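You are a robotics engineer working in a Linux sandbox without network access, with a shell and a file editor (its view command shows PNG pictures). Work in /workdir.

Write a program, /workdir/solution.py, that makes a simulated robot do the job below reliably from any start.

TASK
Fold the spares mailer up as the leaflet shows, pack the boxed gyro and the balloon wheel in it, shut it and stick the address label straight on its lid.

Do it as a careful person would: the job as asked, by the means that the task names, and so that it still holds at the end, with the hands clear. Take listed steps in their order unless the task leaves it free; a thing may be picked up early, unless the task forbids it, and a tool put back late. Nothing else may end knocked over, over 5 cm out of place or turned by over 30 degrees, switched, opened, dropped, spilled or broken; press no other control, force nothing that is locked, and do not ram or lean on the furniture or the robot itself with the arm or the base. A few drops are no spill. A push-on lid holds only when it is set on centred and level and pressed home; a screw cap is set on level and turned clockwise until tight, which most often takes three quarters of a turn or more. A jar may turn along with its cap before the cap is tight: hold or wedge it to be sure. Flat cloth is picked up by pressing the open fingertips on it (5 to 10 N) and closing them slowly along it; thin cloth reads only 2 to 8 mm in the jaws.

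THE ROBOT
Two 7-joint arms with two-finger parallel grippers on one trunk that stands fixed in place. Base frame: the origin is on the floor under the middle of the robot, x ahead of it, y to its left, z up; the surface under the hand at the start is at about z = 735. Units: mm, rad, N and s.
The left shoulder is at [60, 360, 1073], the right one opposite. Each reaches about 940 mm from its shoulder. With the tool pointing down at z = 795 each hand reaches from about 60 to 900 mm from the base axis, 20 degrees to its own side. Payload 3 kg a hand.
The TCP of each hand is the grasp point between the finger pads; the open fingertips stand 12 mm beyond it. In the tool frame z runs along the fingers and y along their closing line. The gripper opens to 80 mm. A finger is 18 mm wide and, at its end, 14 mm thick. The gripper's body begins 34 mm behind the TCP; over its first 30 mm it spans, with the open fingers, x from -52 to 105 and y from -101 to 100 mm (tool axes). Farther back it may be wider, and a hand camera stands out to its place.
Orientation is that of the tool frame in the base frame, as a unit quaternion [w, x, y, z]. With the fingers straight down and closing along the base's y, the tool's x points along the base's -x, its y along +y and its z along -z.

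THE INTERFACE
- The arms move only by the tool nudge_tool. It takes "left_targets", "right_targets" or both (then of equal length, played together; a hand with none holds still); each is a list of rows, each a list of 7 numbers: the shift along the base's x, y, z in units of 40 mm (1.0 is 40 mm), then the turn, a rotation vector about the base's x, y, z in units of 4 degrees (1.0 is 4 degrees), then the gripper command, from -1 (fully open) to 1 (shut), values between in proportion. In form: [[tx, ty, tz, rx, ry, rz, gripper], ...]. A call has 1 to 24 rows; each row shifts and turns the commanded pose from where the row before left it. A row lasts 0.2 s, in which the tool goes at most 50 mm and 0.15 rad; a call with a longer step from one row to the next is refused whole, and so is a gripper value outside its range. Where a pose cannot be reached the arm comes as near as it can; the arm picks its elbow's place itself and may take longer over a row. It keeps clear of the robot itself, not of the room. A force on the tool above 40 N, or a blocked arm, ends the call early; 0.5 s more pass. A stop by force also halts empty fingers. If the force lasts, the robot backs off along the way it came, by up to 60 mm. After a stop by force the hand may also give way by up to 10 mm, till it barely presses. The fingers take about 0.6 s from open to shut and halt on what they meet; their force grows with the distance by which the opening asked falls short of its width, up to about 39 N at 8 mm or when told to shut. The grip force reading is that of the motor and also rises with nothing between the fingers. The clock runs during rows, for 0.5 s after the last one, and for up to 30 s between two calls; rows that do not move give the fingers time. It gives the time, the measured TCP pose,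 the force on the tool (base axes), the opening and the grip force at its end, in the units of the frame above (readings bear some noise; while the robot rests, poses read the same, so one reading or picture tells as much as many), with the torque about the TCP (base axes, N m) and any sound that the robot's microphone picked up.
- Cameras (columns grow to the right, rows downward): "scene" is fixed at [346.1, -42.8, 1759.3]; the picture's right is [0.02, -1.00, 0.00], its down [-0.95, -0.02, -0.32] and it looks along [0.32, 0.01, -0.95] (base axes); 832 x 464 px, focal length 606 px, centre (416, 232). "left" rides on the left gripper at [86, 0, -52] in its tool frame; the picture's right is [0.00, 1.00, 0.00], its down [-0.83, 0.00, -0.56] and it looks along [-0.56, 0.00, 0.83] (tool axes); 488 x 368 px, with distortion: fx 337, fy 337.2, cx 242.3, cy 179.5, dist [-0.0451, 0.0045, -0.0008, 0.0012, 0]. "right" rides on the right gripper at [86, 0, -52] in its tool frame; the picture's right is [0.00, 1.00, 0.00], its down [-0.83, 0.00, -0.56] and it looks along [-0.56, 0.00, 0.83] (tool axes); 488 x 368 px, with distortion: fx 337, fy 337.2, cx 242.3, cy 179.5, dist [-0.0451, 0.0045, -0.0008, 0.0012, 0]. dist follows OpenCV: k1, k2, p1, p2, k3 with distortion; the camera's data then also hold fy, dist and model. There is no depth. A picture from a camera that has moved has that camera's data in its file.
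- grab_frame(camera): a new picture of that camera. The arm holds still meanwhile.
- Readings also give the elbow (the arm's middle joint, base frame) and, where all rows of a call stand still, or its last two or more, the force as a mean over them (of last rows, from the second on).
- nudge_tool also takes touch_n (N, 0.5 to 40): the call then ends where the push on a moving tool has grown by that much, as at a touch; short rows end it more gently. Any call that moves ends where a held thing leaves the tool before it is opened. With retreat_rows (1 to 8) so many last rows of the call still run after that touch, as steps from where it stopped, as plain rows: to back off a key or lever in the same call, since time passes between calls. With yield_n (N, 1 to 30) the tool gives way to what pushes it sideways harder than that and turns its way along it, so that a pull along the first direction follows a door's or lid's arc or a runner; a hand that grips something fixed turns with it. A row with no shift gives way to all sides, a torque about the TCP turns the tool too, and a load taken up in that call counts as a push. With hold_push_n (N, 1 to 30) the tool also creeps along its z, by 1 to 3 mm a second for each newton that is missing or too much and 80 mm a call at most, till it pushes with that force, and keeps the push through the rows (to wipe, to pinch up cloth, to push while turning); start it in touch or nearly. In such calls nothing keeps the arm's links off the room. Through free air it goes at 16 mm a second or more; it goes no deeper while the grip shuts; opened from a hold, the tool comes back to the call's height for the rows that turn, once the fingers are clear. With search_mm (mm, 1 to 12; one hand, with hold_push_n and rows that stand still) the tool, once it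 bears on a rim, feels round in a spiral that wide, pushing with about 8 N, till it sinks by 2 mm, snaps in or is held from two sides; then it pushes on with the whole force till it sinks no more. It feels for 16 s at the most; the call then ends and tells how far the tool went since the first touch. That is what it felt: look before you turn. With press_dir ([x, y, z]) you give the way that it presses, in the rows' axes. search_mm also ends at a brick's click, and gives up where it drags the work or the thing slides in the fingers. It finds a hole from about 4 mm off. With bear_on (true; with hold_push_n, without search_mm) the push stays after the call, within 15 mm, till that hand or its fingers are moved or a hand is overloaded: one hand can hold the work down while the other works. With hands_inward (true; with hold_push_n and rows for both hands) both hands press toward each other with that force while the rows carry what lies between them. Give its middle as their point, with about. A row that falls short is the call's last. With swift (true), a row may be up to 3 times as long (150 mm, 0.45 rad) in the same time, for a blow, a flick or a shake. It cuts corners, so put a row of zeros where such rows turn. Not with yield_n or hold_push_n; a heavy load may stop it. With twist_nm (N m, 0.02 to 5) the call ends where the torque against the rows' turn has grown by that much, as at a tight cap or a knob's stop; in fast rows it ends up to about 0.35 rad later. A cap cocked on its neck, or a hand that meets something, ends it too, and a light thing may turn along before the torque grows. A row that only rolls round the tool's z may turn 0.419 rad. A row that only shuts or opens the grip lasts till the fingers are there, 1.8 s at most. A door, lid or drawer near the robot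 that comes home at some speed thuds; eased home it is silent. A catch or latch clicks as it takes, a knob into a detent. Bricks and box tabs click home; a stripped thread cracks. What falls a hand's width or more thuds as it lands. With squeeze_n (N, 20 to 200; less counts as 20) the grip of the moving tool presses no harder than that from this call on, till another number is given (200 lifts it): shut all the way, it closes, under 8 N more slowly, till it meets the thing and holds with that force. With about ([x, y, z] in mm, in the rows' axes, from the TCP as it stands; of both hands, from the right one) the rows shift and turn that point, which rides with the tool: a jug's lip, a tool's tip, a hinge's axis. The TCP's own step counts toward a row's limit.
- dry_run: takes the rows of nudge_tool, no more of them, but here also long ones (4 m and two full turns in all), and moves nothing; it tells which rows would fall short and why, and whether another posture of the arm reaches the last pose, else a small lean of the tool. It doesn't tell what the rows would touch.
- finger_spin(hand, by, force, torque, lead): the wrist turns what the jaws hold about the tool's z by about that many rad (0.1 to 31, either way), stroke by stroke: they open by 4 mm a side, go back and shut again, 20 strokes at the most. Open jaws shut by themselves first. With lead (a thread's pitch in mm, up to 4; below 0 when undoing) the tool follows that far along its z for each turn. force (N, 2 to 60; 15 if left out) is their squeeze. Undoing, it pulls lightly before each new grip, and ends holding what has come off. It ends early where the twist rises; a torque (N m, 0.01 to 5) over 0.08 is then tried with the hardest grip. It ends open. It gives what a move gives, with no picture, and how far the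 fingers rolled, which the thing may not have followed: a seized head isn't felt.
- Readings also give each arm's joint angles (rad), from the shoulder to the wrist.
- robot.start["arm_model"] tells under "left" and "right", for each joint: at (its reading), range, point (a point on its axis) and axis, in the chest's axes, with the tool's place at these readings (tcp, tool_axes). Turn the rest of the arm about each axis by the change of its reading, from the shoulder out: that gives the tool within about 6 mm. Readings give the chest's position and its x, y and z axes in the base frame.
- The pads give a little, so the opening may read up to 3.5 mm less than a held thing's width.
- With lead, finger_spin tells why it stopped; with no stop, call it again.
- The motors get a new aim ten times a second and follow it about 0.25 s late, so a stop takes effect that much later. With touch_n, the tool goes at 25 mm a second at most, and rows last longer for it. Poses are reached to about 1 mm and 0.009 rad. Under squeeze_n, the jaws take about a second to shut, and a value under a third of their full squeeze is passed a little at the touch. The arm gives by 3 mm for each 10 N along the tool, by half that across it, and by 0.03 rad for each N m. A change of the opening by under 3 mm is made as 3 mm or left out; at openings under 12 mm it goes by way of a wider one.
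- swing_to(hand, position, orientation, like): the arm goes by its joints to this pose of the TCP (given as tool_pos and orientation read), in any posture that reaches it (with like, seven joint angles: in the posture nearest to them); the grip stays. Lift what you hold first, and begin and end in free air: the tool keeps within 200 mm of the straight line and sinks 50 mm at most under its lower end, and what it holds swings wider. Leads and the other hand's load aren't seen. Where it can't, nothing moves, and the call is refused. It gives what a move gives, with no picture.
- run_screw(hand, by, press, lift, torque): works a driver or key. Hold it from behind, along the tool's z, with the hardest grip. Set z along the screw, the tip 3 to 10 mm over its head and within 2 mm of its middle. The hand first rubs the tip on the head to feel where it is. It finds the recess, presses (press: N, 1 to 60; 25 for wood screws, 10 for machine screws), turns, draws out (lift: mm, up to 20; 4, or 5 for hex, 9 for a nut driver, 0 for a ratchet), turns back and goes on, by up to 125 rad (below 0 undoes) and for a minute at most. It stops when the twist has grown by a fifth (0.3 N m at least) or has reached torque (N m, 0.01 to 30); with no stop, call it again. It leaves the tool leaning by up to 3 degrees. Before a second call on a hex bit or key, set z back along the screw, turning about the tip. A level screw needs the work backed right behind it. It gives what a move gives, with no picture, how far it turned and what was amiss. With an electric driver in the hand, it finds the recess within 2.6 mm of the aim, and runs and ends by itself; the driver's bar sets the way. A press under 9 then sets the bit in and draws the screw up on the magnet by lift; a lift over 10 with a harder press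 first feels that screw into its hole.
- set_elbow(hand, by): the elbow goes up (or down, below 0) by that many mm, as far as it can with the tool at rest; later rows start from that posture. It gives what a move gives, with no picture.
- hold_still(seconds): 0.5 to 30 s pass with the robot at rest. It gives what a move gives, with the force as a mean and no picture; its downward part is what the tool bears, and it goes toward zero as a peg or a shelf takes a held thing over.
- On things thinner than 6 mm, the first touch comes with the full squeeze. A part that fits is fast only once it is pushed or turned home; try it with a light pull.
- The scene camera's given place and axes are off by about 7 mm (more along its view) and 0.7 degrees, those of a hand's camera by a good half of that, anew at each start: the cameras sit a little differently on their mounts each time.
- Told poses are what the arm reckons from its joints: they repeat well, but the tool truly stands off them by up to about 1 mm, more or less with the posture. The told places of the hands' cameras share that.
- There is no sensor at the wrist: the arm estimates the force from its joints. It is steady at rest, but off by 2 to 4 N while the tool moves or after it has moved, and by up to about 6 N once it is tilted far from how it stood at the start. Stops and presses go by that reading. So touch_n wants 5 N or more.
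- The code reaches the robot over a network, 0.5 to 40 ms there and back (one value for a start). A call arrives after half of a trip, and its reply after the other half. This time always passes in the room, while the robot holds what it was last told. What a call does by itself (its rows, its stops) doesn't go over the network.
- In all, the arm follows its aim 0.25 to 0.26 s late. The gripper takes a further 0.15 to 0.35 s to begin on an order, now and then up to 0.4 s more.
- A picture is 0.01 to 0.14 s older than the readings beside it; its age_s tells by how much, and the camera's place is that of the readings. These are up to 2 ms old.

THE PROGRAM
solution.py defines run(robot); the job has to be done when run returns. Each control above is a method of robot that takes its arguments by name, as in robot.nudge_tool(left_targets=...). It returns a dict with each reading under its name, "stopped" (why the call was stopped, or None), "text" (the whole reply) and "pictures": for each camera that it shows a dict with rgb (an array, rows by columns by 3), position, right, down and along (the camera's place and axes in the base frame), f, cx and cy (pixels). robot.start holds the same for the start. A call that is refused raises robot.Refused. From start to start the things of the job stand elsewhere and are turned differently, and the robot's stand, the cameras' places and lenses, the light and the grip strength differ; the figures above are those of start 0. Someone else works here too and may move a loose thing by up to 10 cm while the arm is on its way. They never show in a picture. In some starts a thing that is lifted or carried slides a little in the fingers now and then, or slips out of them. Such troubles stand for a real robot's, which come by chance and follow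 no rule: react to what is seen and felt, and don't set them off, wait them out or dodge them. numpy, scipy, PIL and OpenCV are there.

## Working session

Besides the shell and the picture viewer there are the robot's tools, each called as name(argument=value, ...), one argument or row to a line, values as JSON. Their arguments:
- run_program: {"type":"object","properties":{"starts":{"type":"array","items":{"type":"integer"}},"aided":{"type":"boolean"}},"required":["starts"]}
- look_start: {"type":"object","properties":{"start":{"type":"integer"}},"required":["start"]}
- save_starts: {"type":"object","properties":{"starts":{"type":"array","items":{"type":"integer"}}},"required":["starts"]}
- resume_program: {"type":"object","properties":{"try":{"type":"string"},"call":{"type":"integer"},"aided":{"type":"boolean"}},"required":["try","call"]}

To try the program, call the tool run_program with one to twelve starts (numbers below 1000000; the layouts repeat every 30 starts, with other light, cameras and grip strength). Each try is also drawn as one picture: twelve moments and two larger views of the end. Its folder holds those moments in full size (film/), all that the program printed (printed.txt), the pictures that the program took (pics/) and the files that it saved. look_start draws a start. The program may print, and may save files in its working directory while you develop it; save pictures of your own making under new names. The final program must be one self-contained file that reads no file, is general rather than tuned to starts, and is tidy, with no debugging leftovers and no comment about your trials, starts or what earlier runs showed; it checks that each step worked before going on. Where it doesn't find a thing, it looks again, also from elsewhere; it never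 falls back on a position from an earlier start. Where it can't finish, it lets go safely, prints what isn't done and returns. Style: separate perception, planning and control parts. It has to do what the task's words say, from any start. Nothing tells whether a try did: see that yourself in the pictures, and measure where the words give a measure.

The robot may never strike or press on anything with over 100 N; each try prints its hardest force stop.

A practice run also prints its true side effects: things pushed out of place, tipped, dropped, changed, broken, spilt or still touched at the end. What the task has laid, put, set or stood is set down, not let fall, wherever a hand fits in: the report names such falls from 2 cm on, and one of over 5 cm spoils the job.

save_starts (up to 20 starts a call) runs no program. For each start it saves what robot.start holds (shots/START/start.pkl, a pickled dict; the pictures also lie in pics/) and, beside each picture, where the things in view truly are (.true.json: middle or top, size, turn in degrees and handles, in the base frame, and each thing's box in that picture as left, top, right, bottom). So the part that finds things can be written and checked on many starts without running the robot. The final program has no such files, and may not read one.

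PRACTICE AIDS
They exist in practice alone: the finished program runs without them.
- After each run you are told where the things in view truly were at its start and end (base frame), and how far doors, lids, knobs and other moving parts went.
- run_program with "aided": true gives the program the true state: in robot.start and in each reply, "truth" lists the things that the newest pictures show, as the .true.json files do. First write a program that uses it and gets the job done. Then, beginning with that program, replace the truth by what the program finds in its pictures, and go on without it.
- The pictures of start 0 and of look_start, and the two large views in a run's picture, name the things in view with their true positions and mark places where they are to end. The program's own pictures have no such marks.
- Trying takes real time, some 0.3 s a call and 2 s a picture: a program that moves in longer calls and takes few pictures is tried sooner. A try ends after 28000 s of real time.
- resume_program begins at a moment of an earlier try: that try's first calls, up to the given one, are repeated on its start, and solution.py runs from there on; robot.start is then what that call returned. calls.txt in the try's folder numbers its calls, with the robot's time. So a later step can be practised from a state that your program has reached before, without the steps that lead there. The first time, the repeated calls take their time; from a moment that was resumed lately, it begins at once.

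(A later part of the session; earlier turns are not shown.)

```bash
cd /workdir && ls && ls src dev runs | head -120 && wc -l src/*.py
```

```text
__pycache__
build.py
dev
mk.sh
pics
runs
shots
solution.py
src
start0
tmp
tools_mont.py
dev:
cam.py
chk.py
hooks.py
ikscan.py
kin.py
lay.py
lib0.py
lib1.py
lib2.py
lib3.py
mock.py
model.py
mont.py
pt.py
run.py
rv.py
t1.py
t10.py
t11.py
t12.py
t13.py
t14.py
t15.py
t16.py
t17.py
t18.py
t19.py
t2.py
t20.py
t21.py
t22.py
t23.py
t24.py
t3.py
t4.py
t5.py
t6.py
t7.py
t8.py
t9.py

runs:
002_start1
005_start0
006_start4
007_start0
008_start4
009_start4
010_start4
011_start4
012_start4
013_start4
014_start4
015_start4
016_start4
017_start4
018_start4
019_start4
020_start4
021_start4
022_start4
023_start4
024_start0
025_start0
026_start0
027_start0
028_start0
029_start0
030_start0
031_start0
032_start0
033_start0
034_start0
035_start0
036_start0
037_start0
038_start0
039_start0
040_start0
041_start0
042_start0
043_start0
044_start0
045_start0
046_start0
047_start0
048_start0
049_start0
050_start0
051_start0
052_start0
053_start0
054_start0
055_start0
056_start0
057_start0
058_start0
059_start1
059_start19
059_start22
059_start28
059_start4
059_start9
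060_start0
060_start19
060_start22
060_start3
061_start0
061_start19
061_start22
061_start3
062_start0
063_start0
063_start19
063_start22
063_start3

src:
a_base.py
  198 src/a_base.py
  258 src/b_percep.py
  209 src/d_control.py
  528 src/e_plan.py
  431 src/f_job.py
 1624 total
```

```bash
cd /workdir && cat src/a_base.py src/b_percep.py
```

```text
"""Fold the spares mailer, pack the gyro and the wheel, shut it and stick the label on.

Parts: geometry (what the things look like), perception (where they are), control (how the
arms move), planning (where the hands go) and the job (the steps and their checks).
Lengths are in mm and angles in degrees. A mailer's frame has u ahead, v to the left and z up
from the middle of its base panel.
"""
import math
import re
from contextlib import suppress
from typing import NamedTuple

import cv2
import numpy as np
from scipy.optimize import least_squares
from scipy.spatial.transform import Rotation, Slerp

HANDS = ("left", "right")
SIDE = {"left": 1, "right": -1}
OTHER = {"left": "right", "right": "left"}


class Trouble(Exception):
    """A step did not work."""


# ------------------------------------------------------------------ geometry

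BOARD_Z = 747.0
CARD = 3.0
CARD_Z = BOARD_Z + CARD / 2
HALF_BASE = 56.5
WALL = 57.5
LID = 110.0
LABEL_Z = 822.0 - CARD_Z


def sin(degrees):
    return math.sin(math.radians(degrees))


def cos(degrees):
    return math.cos(math.radians(degrees))


def rot_x(degrees):
    c, s = cos(degrees), sin(degrees)
    return np.array([[1, 0, 0], [0, c, -s], [0, s, c]])


def rot_y(degrees):
    c, s = cos(degrees), sin(degrees)
    return np.array([[c, 0, s], [0, 1, 0], [-s, 0, c]])


def rot_z(degrees):
    c, s = cos(degrees), sin(degrees)
    return np.array([[c, -s, 0], [s, c, 0], [0, 0, 1]])


class Frame:
    """An origin and axes in the base frame."""

    def __init__(self, origin, axes):
        self.origin = np.asarray(origin, float)
        self.axes = axes

    @classmethod
    def on_board(cls, x, y, yaw=0.0, z=0.0):
        return cls((x, y, CARD_Z + z), rot_z(yaw))

    @classmethod
    def of(cls, state):
        return cls.on_board(state["x"], state["y"], state["yaw"], state.get("z", 0.0))

    def state(self):
        return {"x": self.origin[0], "y": self.origin[1],
                "yaw": math.degrees(math.atan2(self.axes[1, 0], self.axes[0, 0]))}

    def point(self, local):
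        return self.origin + np.asarray(local, float) @ self.axes.T

    def local(self, point):
        return (np.asarray(point, float) - self.origin) @ self.axes

    def moved(self, offset, turn=np.eye(3)):
        return Frame(self.point(offset), self.axes @ turn)

    def hinged(self, pivot, turn):
        return self.moved(pivot - turn @ pivot, turn)


class Slab:
    """A convex outline with a thickness, and points spread along its edges."""

    def __init__(self, outline, low, high, spacing=5.0, blind=()):
        corners = np.array(outline, float)
        if cv2.contourArea(corners.astype(np.float32), True) < 0:
            corners = corners[::-1]
        self.corners, self.high = corners, high
        normals, offsets, points, tangents = [(0, 0, 1), (0, 0, -1)], [high, -low], [], []
        for a, b in zip(corners, np.roll(corners, -1, 0)):
            length = np.linalg.norm(b - a)
            along = (b - a) / length
            normals.append((along[1], -along[0], 0))
            offsets.append(along[1] * a[0] - along[0] * a[1])
            count = max(1, round(length / spacing))
            for k in range(count):
                u, v = a + (b - a) * (k + 0.5) / count
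                if not any(u0 < abs(u) < u1 and v0 < abs(v) < v1 for u0, u1, v0, v1 in blind):
                    points += [(u, v, low), (u, v, high)]
                    tangents += [(*along, 0)] * 2
            if high - low > 2 * spacing:
                heights = np.arange(low + spacing / 2, high, spacing)
                points += [(*a, z) for z in heights]
                tangents += [(0, 0, 1)] * len(heights)
        self.normals, self.offsets = np.array(normals, float), np.array(offsets, float)
        self.points, self.tangents = np.array(points, float), np.array(tangents, float)

    def crossed(self, eye, rays, length=np.inf):
        """Which rays from the eye (all in the slab's own frame) meet it within so many times their length."""
        slope = rays @ self.normals.T
        reach = (self.offsets - self.normals @ eye) / np.where(np.abs(slope) < 1e-12, 1e-12, slope)
        enter = np.where(slope < 0, reach, 0).max(1)
        return enter < np.where(slope >= 0, reach, length).min(1, initial=length)


class Solid:
    """A rigid thing on the board: one slab, placed by x, y and yaw."""

    def __init__(self, name, outline, low, high, colour, turns, spacing=4.0):
        self.name, self.colour, self.turns = name, colour, turns
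        self.slabs = {"body": Slab(outline, low, high, spacing)}

    def frames(self, state):
        return {"body": Frame.of(state)}


class Mailer:
    """The die-cut blank: panels that turn about their creases by the angles of a state."""

    name, colour, turns = "mailer", "card", range(-45, 46, 3)

    def __init__(self):
        def both(half):
            return half + [(u, -v) for u, v in half[::-1]]

        outlines = {
            "base": both([(-56.5, 98), (56.5, 98)]),
            "front": both([(-56.5, 95), (-114, 95)]),
            "back": both([(56.5, 95), (114, 95)]),
            "lid": both([(114, 88), (225, 88)]),
            "tuck": both([(224, 83), (260, 83), (272, 77), (278, 62)]),
        }
        self.creases = {"front": ("base", "u", -56.5), "back": ("base", "u", 56.5),
                        "lid": ("back", "u", 114), "tuck": ("lid", "u", 224)}
        ear = [(59.5, 95), (59.5, 145), (63, 148.6), (96.5, 148.6), (110.4, 124.6), (112.4, 95)]
        wing = [(118, 87), (121, 100.5), (131, 113), (146, 125.6), (164.5, 136.5), (200.3, 136.5), (218.7, 87)]
        flaps = {
            "front ear": ("front", 95, [(-u, v) for u, v in ear]),
            "back ear": ("back", 95, ear),
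            "outer": ("base", 98, [(-58, 98), (58, 98), (58, 158), (-58, 158)]),
            "top": ("{} outer", 156.5, [(-54, 156.5), (54, 156.5), (54, 163.5), (-54, 163.5)]),
            "inner": ("{} top", 163.5, [(-54, 163.5), (54, 163.5), (50.7, 220.4), (-50.7, 220.4)]),
            "wing": ("lid", 87, wing),
        }
        for hand, side in SIDE.items():
            for name, (parent, v_crease, outline) in flaps.items():
                outlines[f"{hand} {name}"] = [(u, side * v) for u, v in outline]
                self.creases[f"{hand} {name}"] = (parent.format(hand), "v", side * v_crease)
        notch_and_tabs = [(105, 120, -1, 14), (15, 45, 215, 225)]
        self.slabs = {name: Slab(outline, -CARD / 2, CARD / 2, blind=notch_and_tabs)
                      for name, outline in outlines.items()}

    def frames(self, state):
        frames = {"base": Frame.of(state)}
        for name, (parent, across, at) in self.creases.items():
            angle = math.copysign(1, at) * state.get(name, 0.0)
            if across == "u":
                frames[name] = frames[parent].hinged(np.array([at, 0, 0]), rot_y(-angle))
            else:
                frames[name] = frames[parent].hinged(np.array([0, at, 0]), rot_x(angle))
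        return frames


def rectangle(length, width):
    return [(a * length / 2, b * width / 2) for a, b in ((1, 1), (-1, 1), (-1, -1), (1, -1))]


def circle(radius):
    return [(radius * cos(a), radius * sin(a)) for a in range(0, 360, 15)]


MAILER = Mailer()
BOARD = Solid("board", rectangle(394, 894), -1.6, -1.5, "dark", range(-8, 9, 2), 12.0)
GYRO = Solid("boxed gyro", rectangle(45, 75), -1.5, 15.5, "blue", range(-90, 90, 10))
WHEEL = Solid("balloon wheel", circle(12.5), 14.9, 15.0, "yellow", [0])
LABEL = Solid("address label", rectangle(90, 66), -0.1, 0.0, "white", range(-30, 31, 5))


# ---------------------------------------------------------------- perception

class View:
    """One picture with its camera.

    The camera's mount corrects its told place: a shift and a turn in its own axes, then a shift
    and a tilt of its arm in the base's x and y.
    """

    def __init__(self, name, shot, mounts):
        self.name, self.mounts = name, mounts
        self.eye = np.array(shot["position"], float)
        told = np.column_stack([shot["right"], shot["down"], shot["along"]])
        self.axes = Rotation.from_matrix(told).as_matrix()
        self.focal = np.array([shot["f"], shot.get("fy", shot["f"])], float)
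        self.centre = np.array([shot["cx"], shot["cy"]], float)
        self.dist = np.zeros(5) if shot.get("dist") is None else np.array(shot["dist"], float)
        rgb = np.asarray(shot["rgb"], np.float32)
        self.height, self.width = rgb.shape[:2]
        self.grey = rgb @ np.float32([0.3, 0.59, 0.11])
        red, green, blue = np.log(cv2.GaussianBlur(rgb, (0, 0), 0.7) + 6).transpose(2, 0, 1)
        warm, bright = red - blue - 0.3, 0.6 * (green - math.log(120))
        self.tints = {"card": warm, "dark": -warm, "blue": -warm - 0.75, "white": bright,
                      "yellow": warm + bright}

    def frame(self):
        mount = self.mounts[self.name]
        turn = rot_x(mount[3]) @ rot_y(mount[4]) @ rot_z(mount[5])
        arm = Frame(self.eye + [mount[6], mount[7], 0], rot_x(mount[8]) @ rot_y(mount[9]) @ self.axes)
        return arm.moved(mount[:3], turn)

    def pixels(self, local):
        """Pixels of points given in the camera's own frame."""
        depth = np.maximum(local[..., 2], 1e-3)
        x, y = local[..., 0] / depth, local[..., 1] / depth
        k1, k2, p1, p2, k3 = self.dist
        r2 = np.minimum(x * x + y * y, 2.5)
        gain = 1 + r2 * (k1 + r2 * (k2 + r2 * k3))
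        bent = np.stack([x * gain + 2 * p1 * x * y + p2 * (r2 + 2 * x * x),
                         y * gain + p1 * (r2 + 2 * y * y) + 2 * p2 * x * y], -1)
        return np.clip(self.centre + self.focal * bent, -1e4, 1e4)

    def project(self, points):
        return self.pixels(self.frame().local(points))

    def shows(self, pixels, margin=5):
        """Which pixels lie in the picture and, for a hand's camera, above its own fingers."""
        bottom = self.height - margin if self.name == "scene" else 0.75 * self.height
        x, y = pixels[..., 0], pixels[..., 1]
        return (x > margin) & (x < self.width - margin) & (y > margin) & (y < bottom)

    @staticmethod
    def sample(image, pixels):
        grid = np.asarray(pixels, np.float32)
        return cv2.remap(image, grid[..., 0], grid[..., 1], cv2.INTER_LINEAR,
                         borderMode=cv2.BORDER_REPLICATE)


class Outline:
    """The points of a shape's edges that stand against the background in one view."""

    def __init__(self, shape, state, view):
        self.view = view
        frames, camera = shape.frames(state), view.frame()
        self.names = np.concatenate([[name] * len(slab.points) for name, slab in shape.slabs.items()])
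        self.local = np.vstack([slab.points for slab in shape.slabs.values()])
        points = camera.local(self.points(frames))
        tangents = np.vstack([slab.tangents @ frames[name].axes.T
                              for name, slab in shape.slabs.items()]) @ camera.axes
        rays = points / np.linalg.norm(points, axis=1)[:, None]
        across = np.cross(rays, tangents)
        size = np.linalg.norm(across, axis=1)
        across /= np.maximum(size, 1e-9)[:, None] * view.focal[0]

        def covered(offset):
            probes = (rays + offset * across) @ camera.axes.T
            return np.any([slab.crossed(frames[name].local(camera.origin), probes @ frames[name].axes)
                           for name, slab in shape.slabs.items()], 0)

        one, other = covered(0.05), covered(-0.05)
        across[one] *= -1
        pixels = view.pixels(points)
        keep = (one != other) & ~covered(2.5) & ~covered(5) & covered(-2.5)
        keep &= (size > 0.3) & (points[:, 2] > 40) & view.shows(pixels)
        along = (view.pixels(points + 0.1 * tangents) - pixels)[keep]
        normals = along[:, ::-1] * [1, -1] / np.linalg.norm(along, axis=1)[:, None]
        outward = (view.pixels(rays + across) - pixels)[keep]
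        self.normals = normals * np.sign((normals * outward).sum(1))[:, None]
        self.names, self.local, self.pixels = self.names[keep], self.local[keep], pixels[keep]
        self.scale = view.focal[0] / points[keep, 2]

    def points(self, frames):
        points = np.zeros_like(self.local)
        for name, frame in frames.items():
            own = self.names == name
            points[own] = frame.point(self.local[own])
        return points

    def measure(self, colour, reach):
        """How many pixels outward the true edge lies from each point; nan where none is seen."""
        if not len(self.pixels):
            return np.zeros(0)
        limit = np.clip(reach * self.scale, 2.5, 45)[:, None]
        steps = np.arange(-math.ceil(limit.max()) - 5, math.ceil(limit.max()) + 5.1, 0.5)
        line = self.pixels[:, None] + self.normals[:, None] * steps[:, None]
        beside = self.normals[:, None, ::-1] * [1, -1]
        tint, grey = (np.mean([self.view.sample(image, line + k * beside) for k in (-1, 0, 1)], 0)
                      for image in (self.view.tints[colour], self.view.grey))
        drop = np.mean([np.roll(tint, k, 1) - np.roll(tint, -k, 1) for k in (2, 4, 6)], 0)
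        peak = (drop >= np.roll(drop, 1, 1)) & (drop >= np.roll(drop, -1, 1))
        valid = peak & (drop > 0.22) & (np.abs(steps) <= limit) & self.view.shows(line)
        best = np.argmax(valid * np.minimum(drop, 0.45) * np.exp(-(steps / limit) ** 2), 1)
        near = np.abs(steps - steps[best][:, None]) <= 2
        slope = np.roll(grey, 1, 1) - np.roll(grey, -1, 1)
        slope *= np.sign((slope * near).sum(1))[:, None]
        sharp = (slope * near).max(1) > 5
        weight = np.where(sharp[:, None], slope, drop) * near
        weight = np.maximum(weight - 0.4 * weight.max(1)[:, None], 0)
        offset = (weight * steps).sum(1) / np.maximum(weight.sum(1), 1e-9)
        return np.where(valid.any(1), offset, np.nan)


class Fit:
    """A shape's state that lays its outline best onto the edges in some views.

    spread names what may change and by about how much; reach is how far off the edges may be;
    cameras names those whose mounts are calibrated along with it.
    """

    EDGE_PIXELS = 1.0
    MOUNT_SPREAD = np.array([5.0, 5.0, 6.0, 0.5, 0.5, 0.5, 0.4, 0.4, 0.15, 0.15])

    def __init__(self, shape, guess, spread, views, reach=12.0, cameras=()):
        self.shape, self.state, self.views = shape, dict(guess), views
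        self.free, self.cameras = list(spread), cameras
        sigma = np.concatenate([list(spread.values())] + [self.MOUNT_SPREAD] * len(cameras))
        first = self._values()
        for span in [max(2.5, reach * 0.7 ** k) for k in range(int(3 * math.log(reach)) + 2)]:
            outlines = [Outline(shape, self.state, view) for view in views]
            offsets = np.concatenate([o.measure(shape.colour, span) for o in outlines])
            scale = np.concatenate([np.maximum(0.7, 0.3 * span * o.scale) for o in outlines])
            seen = np.isfinite(offsets)
            slopes, values = self._slopes(outlines)[seen], self._values()
            step = np.zeros(len(values))
            for _ in range(6):
                weight = 1 / (1 + ((offsets[seen] - slopes @ step) / scale[seen]) ** 2) ** 2
                weighted = slopes.T * weight / (scale[seen] / 0.7 * self.EDGE_PIXELS) ** 2
                information = weighted @ slopes + np.diag(sigma ** -2.0)
                step = np.linalg.solve(information, weighted @ offsets[seen] + (first - values) / sigma ** 2)
            self._assign(values + step)
        self.error = dict(zip(self.free, np.sqrt(np.diag(np.linalg.inv(information)))))
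        self.outlines = [Outline(shape, self.state, view) for view in views]
        self.offsets = np.concatenate([o.measure(shape.colour, 2.5) for o in self.outlines])
        self.names = np.concatenate([o.names for o in self.outlines])
        self.matched = np.abs(np.nan_to_num(self.offsets, nan=9.0)) < 1.5

    def support(self, *panels):
        """The share of the outline (of these panels) that the pictures bear out."""
        own = np.isin(self.names, panels) if panels else np.ones(len(self.names), bool)
        return self.matched[own].sum() / max(own.sum(), 8)

    def _values(self):
        mounts = [self.views[0].mounts[name] for name in self.cameras]
        return np.concatenate([[self.state.get(key, 0.0) for key in self.free]] + mounts)

    def _assign(self, values):
        self.state.update(zip(self.free, values))
        for name, mount in zip(self.cameras, values[len(self.free):].reshape(-1, len(self.MOUNT_SPREAD))):
            self.views[0].mounts[name] = mount.copy()

    def _slopes(self, outlines):
        values, columns = self._values(), []
        for change in 0.01 * np.eye(len(values)):
            self._assign(values + change)
            frames = self.shape.frames(self.state)
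            columns.append(np.concatenate([((o.view.project(o.points(frames)) - o.pixels) * o.normals).sum(1)
                                           for o in outlines]) / 0.01)
        self._assign(values)
        return np.array(columns).T


def edge_contrast(state, panel, views):
    """How clearly the pictures show the edges of one of the mailer's panels where this state puts them."""
    frames, slab = MAILER.frames(state), MAILER.slabs[panel]
    points, tangents = frames[panel].point(slab.points), slab.tangents @ frames[panel].axes.T
    contrasts = []
    for view in views:
        eye, pixels = view.frame().origin, view.project(points)
        seen = view.shows(pixels, 8)
        for name, other in MAILER.slabs.items():
            start, rays = frames[name].local(eye), (points - eye) @ frames[name].axes
            seen &= ~other.crossed(start, rays, 0.97)
        along = view.project(points + tangents) - pixels
        normals = along[:, ::-1] * [1, -1] / np.maximum(np.linalg.norm(along, axis=1), 1e-6)[:, None]
        line = pixels[:, None] + normals[:, None] * np.arange(-2.0, 2.1)[:, None]
        contrasts += list(np.ptp(np.log(view.sample(view.grey, line) + 10), axis=1)[seen])
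    return np.minimum(contrasts, 0.3).sum() / (len(contrasts) + 8)


def flap_angle(state, flap, views):
    return max(range(-32, 121, 4), key=lambda angle: edge_contrast({**state, flap: angle}, flap, views))


def stands_upright(state, wall, views):
    fit = Fit(MAILER, state, {"x": 2, "y": 2, "yaw": 1, wall: 20}, views, 20)
    return fit.state[wall] > 80 and fit.support(wall) > 0.3


def search(shape, views, area, z=0.0):
    """The state in which a flat-lying shape best matches its colour's patches, and how well (0 to 1).

    area gives the least and the greatest x and y to try; z is how far above the board it lies.
    """
    corners = np.vstack([slab.corners for slab in shape.slabs.values()])
    radius = np.linalg.norm(corners, axis=1).max()
    cell = 2.0 if radius < 100 else 4.0
    half = math.ceil(radius / cell) + 8
    xs, ys = (np.arange(low - half * cell, high + half * cell, cell) for low, high in area)
    top = CARD_Z + z + max(slab.high for slab in shape.slabs.values())
    grid = np.stack(np.broadcast_arrays(xs[:, None], ys[None], top), -1)
    evidence, count = 0, 0
    for view in views:
        pixels = view.project(grid)
        shown = view.shows(pixels)
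        evidence = evidence + shown * np.clip(view.sample(view.tints[shape.colour], pixels) / 0.2, -1, 1)
        count = count + shown
    evidence = np.float32(evidence / np.maximum(count, 1))
    best, state = -1.0, None
    for yaw in shape.turns:
        mask = np.zeros((2 * half + 1,) * 2, np.float32)
        for slab in shape.slabs.values():
            cells = (slab.corners @ rot_z(yaw)[:2, :2].T / cell + half)[:, ::-1]
            cv2.fillConvexPoly(mask, np.round(8 * cells).astype(np.int32), 1.0, shift=3)
        template = mask - cv2.GaussianBlur(mask, (0, 0), 4)
        scores = cv2.matchTemplate(evidence, template, cv2.TM_CCORR) / np.abs(template).sum()
        _, score, _, (column, row) = cv2.minMaxLoc(scores)
        if score > best:
            best, state = score, {"x": xs[row + half], "y": ys[column + half], "z": z, "yaw": float(yaw)}
    return state, best


def find(shape, views, area, z=0.0):
    """The state of a thing that lies somewhere in the area, or None if the views don't show it."""
    state, score = search(shape, views, area, z)
    if score < (0.25 if shape in (MAILER, BOARD) else 0.45):
        return None
    fit = Fit(shape, state, {"x": 20, "y": 20, "yaw": 5 if len(shape.turns) > 1 else 0.1}, views, 8)
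    return fit.state if fit.support() > 0.45 else None


def around(state, radius):
    return [(state[axis] - radius, state[axis] + radius) for axis in "xy"]


def apart(one, other):
    return math.hypot(one["x"] - other["x"], one["y"] - other["y"])
```

```bash
cd /workdir && cat src/d_control.py
```

```text
# ------------------------------------------------------------------- control

class Slipped(Trouble):
    """What a hand carried has left its fingers."""


class Blocked(Trouble):
    """A move ended early because the hand met something."""


class Pose(NamedTuple):
    position: np.ndarray
    axes: np.ndarray
    opening: float


class Leg:
    """Poses to pass in one motion, by at most step mm and turn degrees in a row of 0.2 s."""

    def __init__(self, *poses, step=45.0, turn=8.0):
        self.poses, self.step, self.turn = poses, step, turn

    def rows_between(self, a, b):
        turn = math.degrees(Rotation.from_matrix(b.axes @ a.axes.T).magnitude())
        shift = np.linalg.norm(b.position - a.position)
        return max(1, math.ceil(shift / self.step), math.ceil(turn / self.turn))


GENTLE = 1.7
STIFFNESS = 3.0


def between(a, b, count):
    turning = Slerp([0, 1], Rotation.from_matrix([a.axes, b.axes]))
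    return [Pose(a.position + (b.position - a.position) * share, turning(share).as_matrix(), b.opening)
            for share in np.arange(1, count + 1) / count]


class Linkage:
    """One arm's joints. Its swivel is how far the elbow is turned outward from straight up."""

    def __init__(self, start, hand):
        self.model, self.side = start["arm_model"][hand], SIDE[hand]
        self.chest = Frame(start["chest position"], np.array(start["chest axes"]).T)

    def forward(self, joints):
        """The tool's frame, the swivel and the elbow's place at these joint angles."""
        model, link, points = self.model, self.chest, []
        for point, axis, change in zip(np.array(model["point"]), np.array(model["axis"]),
                                       np.subtract(joints, model["at"])):
            points.append(link.point(point))
            link = link.hinged(point, Rotation.from_rotvec(axis * change).as_matrix())
        to_elbow, to_wrist = points[3] - points[1], points[5] - points[1]
        to_wrist /= np.linalg.norm(to_wrist)
        left = np.cross((0, 0, 1), to_wrist)
        swivel = math.atan2(self.side * to_elbow @ left, to_elbow @ np.cross(to_wrist, left))
        return link.moved(model["tcp"], np.array(model["tool_axes"]).T), math.degrees(swivel), points[3]

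    def posture(self, pose, swivel):
        """The joint angles that reach a pose with this swivel."""
        def errors(joints):
            tool, reached, _ = self.forward(joints)
            return [*(tool.origin - pose.position) / 300, math.radians(reached - swivel),
                    *Rotation.from_matrix(tool.axes @ pose.axes.T).as_rotvec()]

        low, high = np.array(self.model["range"]).T
        low[[1, 5]] = 0
        seeds = [(-swivel / 80, 0.7, swivel / 50, 2.1, -swivel / 50, 0.8, roll) for roll in (1.0, -0.5, -2.0)]
        return min((least_squares(errors, seed, bounds=(low, high), max_nfev=40) for seed in seeds),
                   key=lambda result: result.cost).x


class Arms:
    """Moves the hands through poses and keeps track of where each one is told to be."""

    ROWS_IN_A_CALL = 24

    def __init__(self, robot):
        self.robot, self.reading = robot, robot.start
        self.aim = {hand: self.reached(hand) for hand in HANDS}
        self.linkages = {hand: Linkage(robot.start, hand) for hand in HANDS}

    def reached(self, hand):
        w, x, y, z = self.reading[f"{hand}_orientation"]
        return Pose(np.array(self.reading[f"{hand}_tool_pos"], float),
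                    Rotation.from_quat([x, y, z, w]).as_matrix(), self.width(hand))

    def width(self, hand):
        return float(self.reading[f"{hand}_gripper_width"])

    def force(self, hand):
        return float(np.linalg.norm(self.reading[f"{hand}_wrist_force"]))

    def swivel(self, hand):
        return self.linkages[hand].forward(self.reading[f"{hand}_joint angles"])[1]

    def wait(self, seconds):
        self._call(self.robot.hold_still, seconds=seconds)

    def shoot(self, camera):
        return self.robot.grab_frame(camera=camera)["pictures"][camera]

    def move(self, hand, *legs, **options):
        for leg in legs:
            self.move_both({hand: leg}, **options)

    def move_both(self, legs, carrying=False, **options):
        """Run one leg for each hand named; they pass their poses at the same moments."""
        paths = {hand: [self.aim[hand]] for hand in legs}
        for poses in zip(*(leg.poses for leg in legs.values())):
            targets = dict(zip(legs, poses))
            count = max(legs[hand].rows_between(paths[hand][-1], targets[hand]) for hand in legs)
            for hand, path in paths.items():
                path += between(path[-1], targets[hand], count)
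        self._play({hand: path[1:] for hand, path in paths.items()}, carrying, options)

    def grip(self, hand, opening, **options):
        self.move(hand, Leg(self.aim[hand]._replace(opening=opening)), **options)

    def lift(self, hand, height):
        pose = self.aim[hand]
        self.move(hand, Leg(pose._replace(position=np.maximum(pose.position, (-np.inf, -np.inf, height))), step=20))

    def turn_elbow(self, hand, swivel):
        """With the tool at rest, raise or lower an elbow that is already turned outward."""
        linkage = self.linkages[hand]
        _, now, elbow = linkage.forward(self.reading[f"{hand}_joint angles"])
        _, _, wanted = linkage.forward(linkage.posture(self.aim[hand], swivel))
        if now > 5 and abs(swivel - now) > 6:
            self._call(self.robot.set_elbow, hand=hand, by=float(wanted[2] - elbow[2]))
            self._settle(hand)

    def bear_down(self, hand, force):
        """Lower or ease a hand that rests on the work until it presses with about this force."""
        for _ in range(3):
            missing = force - self.reading[f"{hand}_wrist_force"][2]
            if abs(missing) < 3:
                return
            pose, sink = self.aim[hand], np.clip(missing / STIFFNESS, -6, 3)
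            self.move(hand, Leg(pose._replace(position=pose.position - (0, 0, sink)), step=GENTLE))

    def swing(self, hand, pose, swivel):
        """Go to a pose in free air by the joints."""
        posture = self.linkages[hand].posture(pose, swivel).tolist()
        x, y, z, w = Rotation.from_matrix(pose.axes).as_quat().tolist()
        self._call(self.robot.swing_to, hand=hand, position=pose.position.tolist(),
                   orientation=[w, x, y, z], like=posture)
        self._settle(hand)

    def _settle(self, hand):
        self._take_over(hand)
        if self.reading["stopped"]:
            raise Trouble(f"the {hand} arm {self.reading['stopped'].split(';')[0]}")

    def _call(self, control, **arguments):
        try:
            self.reading = control(**arguments)
        except self.robot.Refused as refusal:
            raise Trouble(f"a move was refused: {refusal}") from refusal

    def _take_over(self, hand):
        self.aim[hand] = self.reached(hand)._replace(opening=self.aim[hand].opening)

    def _rows(self, hand, poses):
        rows = []
        for a, b in zip([self.aim[hand]] + poses, poses):
            turn = np.degrees(Rotation.from_matrix(b.axes @ a.axes.T).as_rotvec())
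            rows.append([*((b.position - a.position) / 40).tolist(), *(turn / 4).tolist(),
                         float(np.clip(1 - b.opening / 40, -1, 1))])
        return rows

    def _play(self, paths, carrying, options):
        done, total = 0, len(next(iter(paths.values())))
        while done < total:
            part = {hand: path[done:done + self.ROWS_IN_A_CALL] for hand, path in paths.items()}
            rows = {f"{hand}_targets": self._rows(hand, poses) for hand, poses in part.items()}
            self._call(self.robot.nudge_tool, **rows, **options)
            self.aim.update({hand: poses[-1] for hand, poses in part.items()})
            why = self.reading["stopped"]
            if not why:
                self._check_arrival(paths)
                done += self.ROWS_IN_A_CALL
                continue
            resting = {hand: self.aim[hand] for hand in HANDS if hand not in paths}
            for hand in HANDS:
                self._take_over(hand)
            self._resume_holding(resting)
            if "left the tool" not in why:
                if "touch_n" in options and "blocked" not in why:
                    return
                raise Blocked(why.split(";")[0])
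            if carrying:
                raise Slipped("it slipped out of the fingers")
            row = re.search(r"row (\d+)", why)
            done = min(done + (max(1, int(row.group(1)) - 1) if row else self.ROWS_IN_A_CALL), total - 1)

    def _resume_holding(self, resting):
        """A stop relaxes both arms, so a hand that was holding the work down has to press again."""
        for hand, pose in resting.items():
            if np.linalg.norm(pose.position - self.aim[hand].position) > 1.5:
                self.move(hand, Leg(pose, step=GENTLE))

    def _check_arrival(self, hands):
        for hand in hands:
            if np.linalg.norm(self.reached(hand).position - self.aim[hand].position) > 22:
                self._take_over(hand)
                raise Trouble(f"the {hand} hand fell short of its pose")
```

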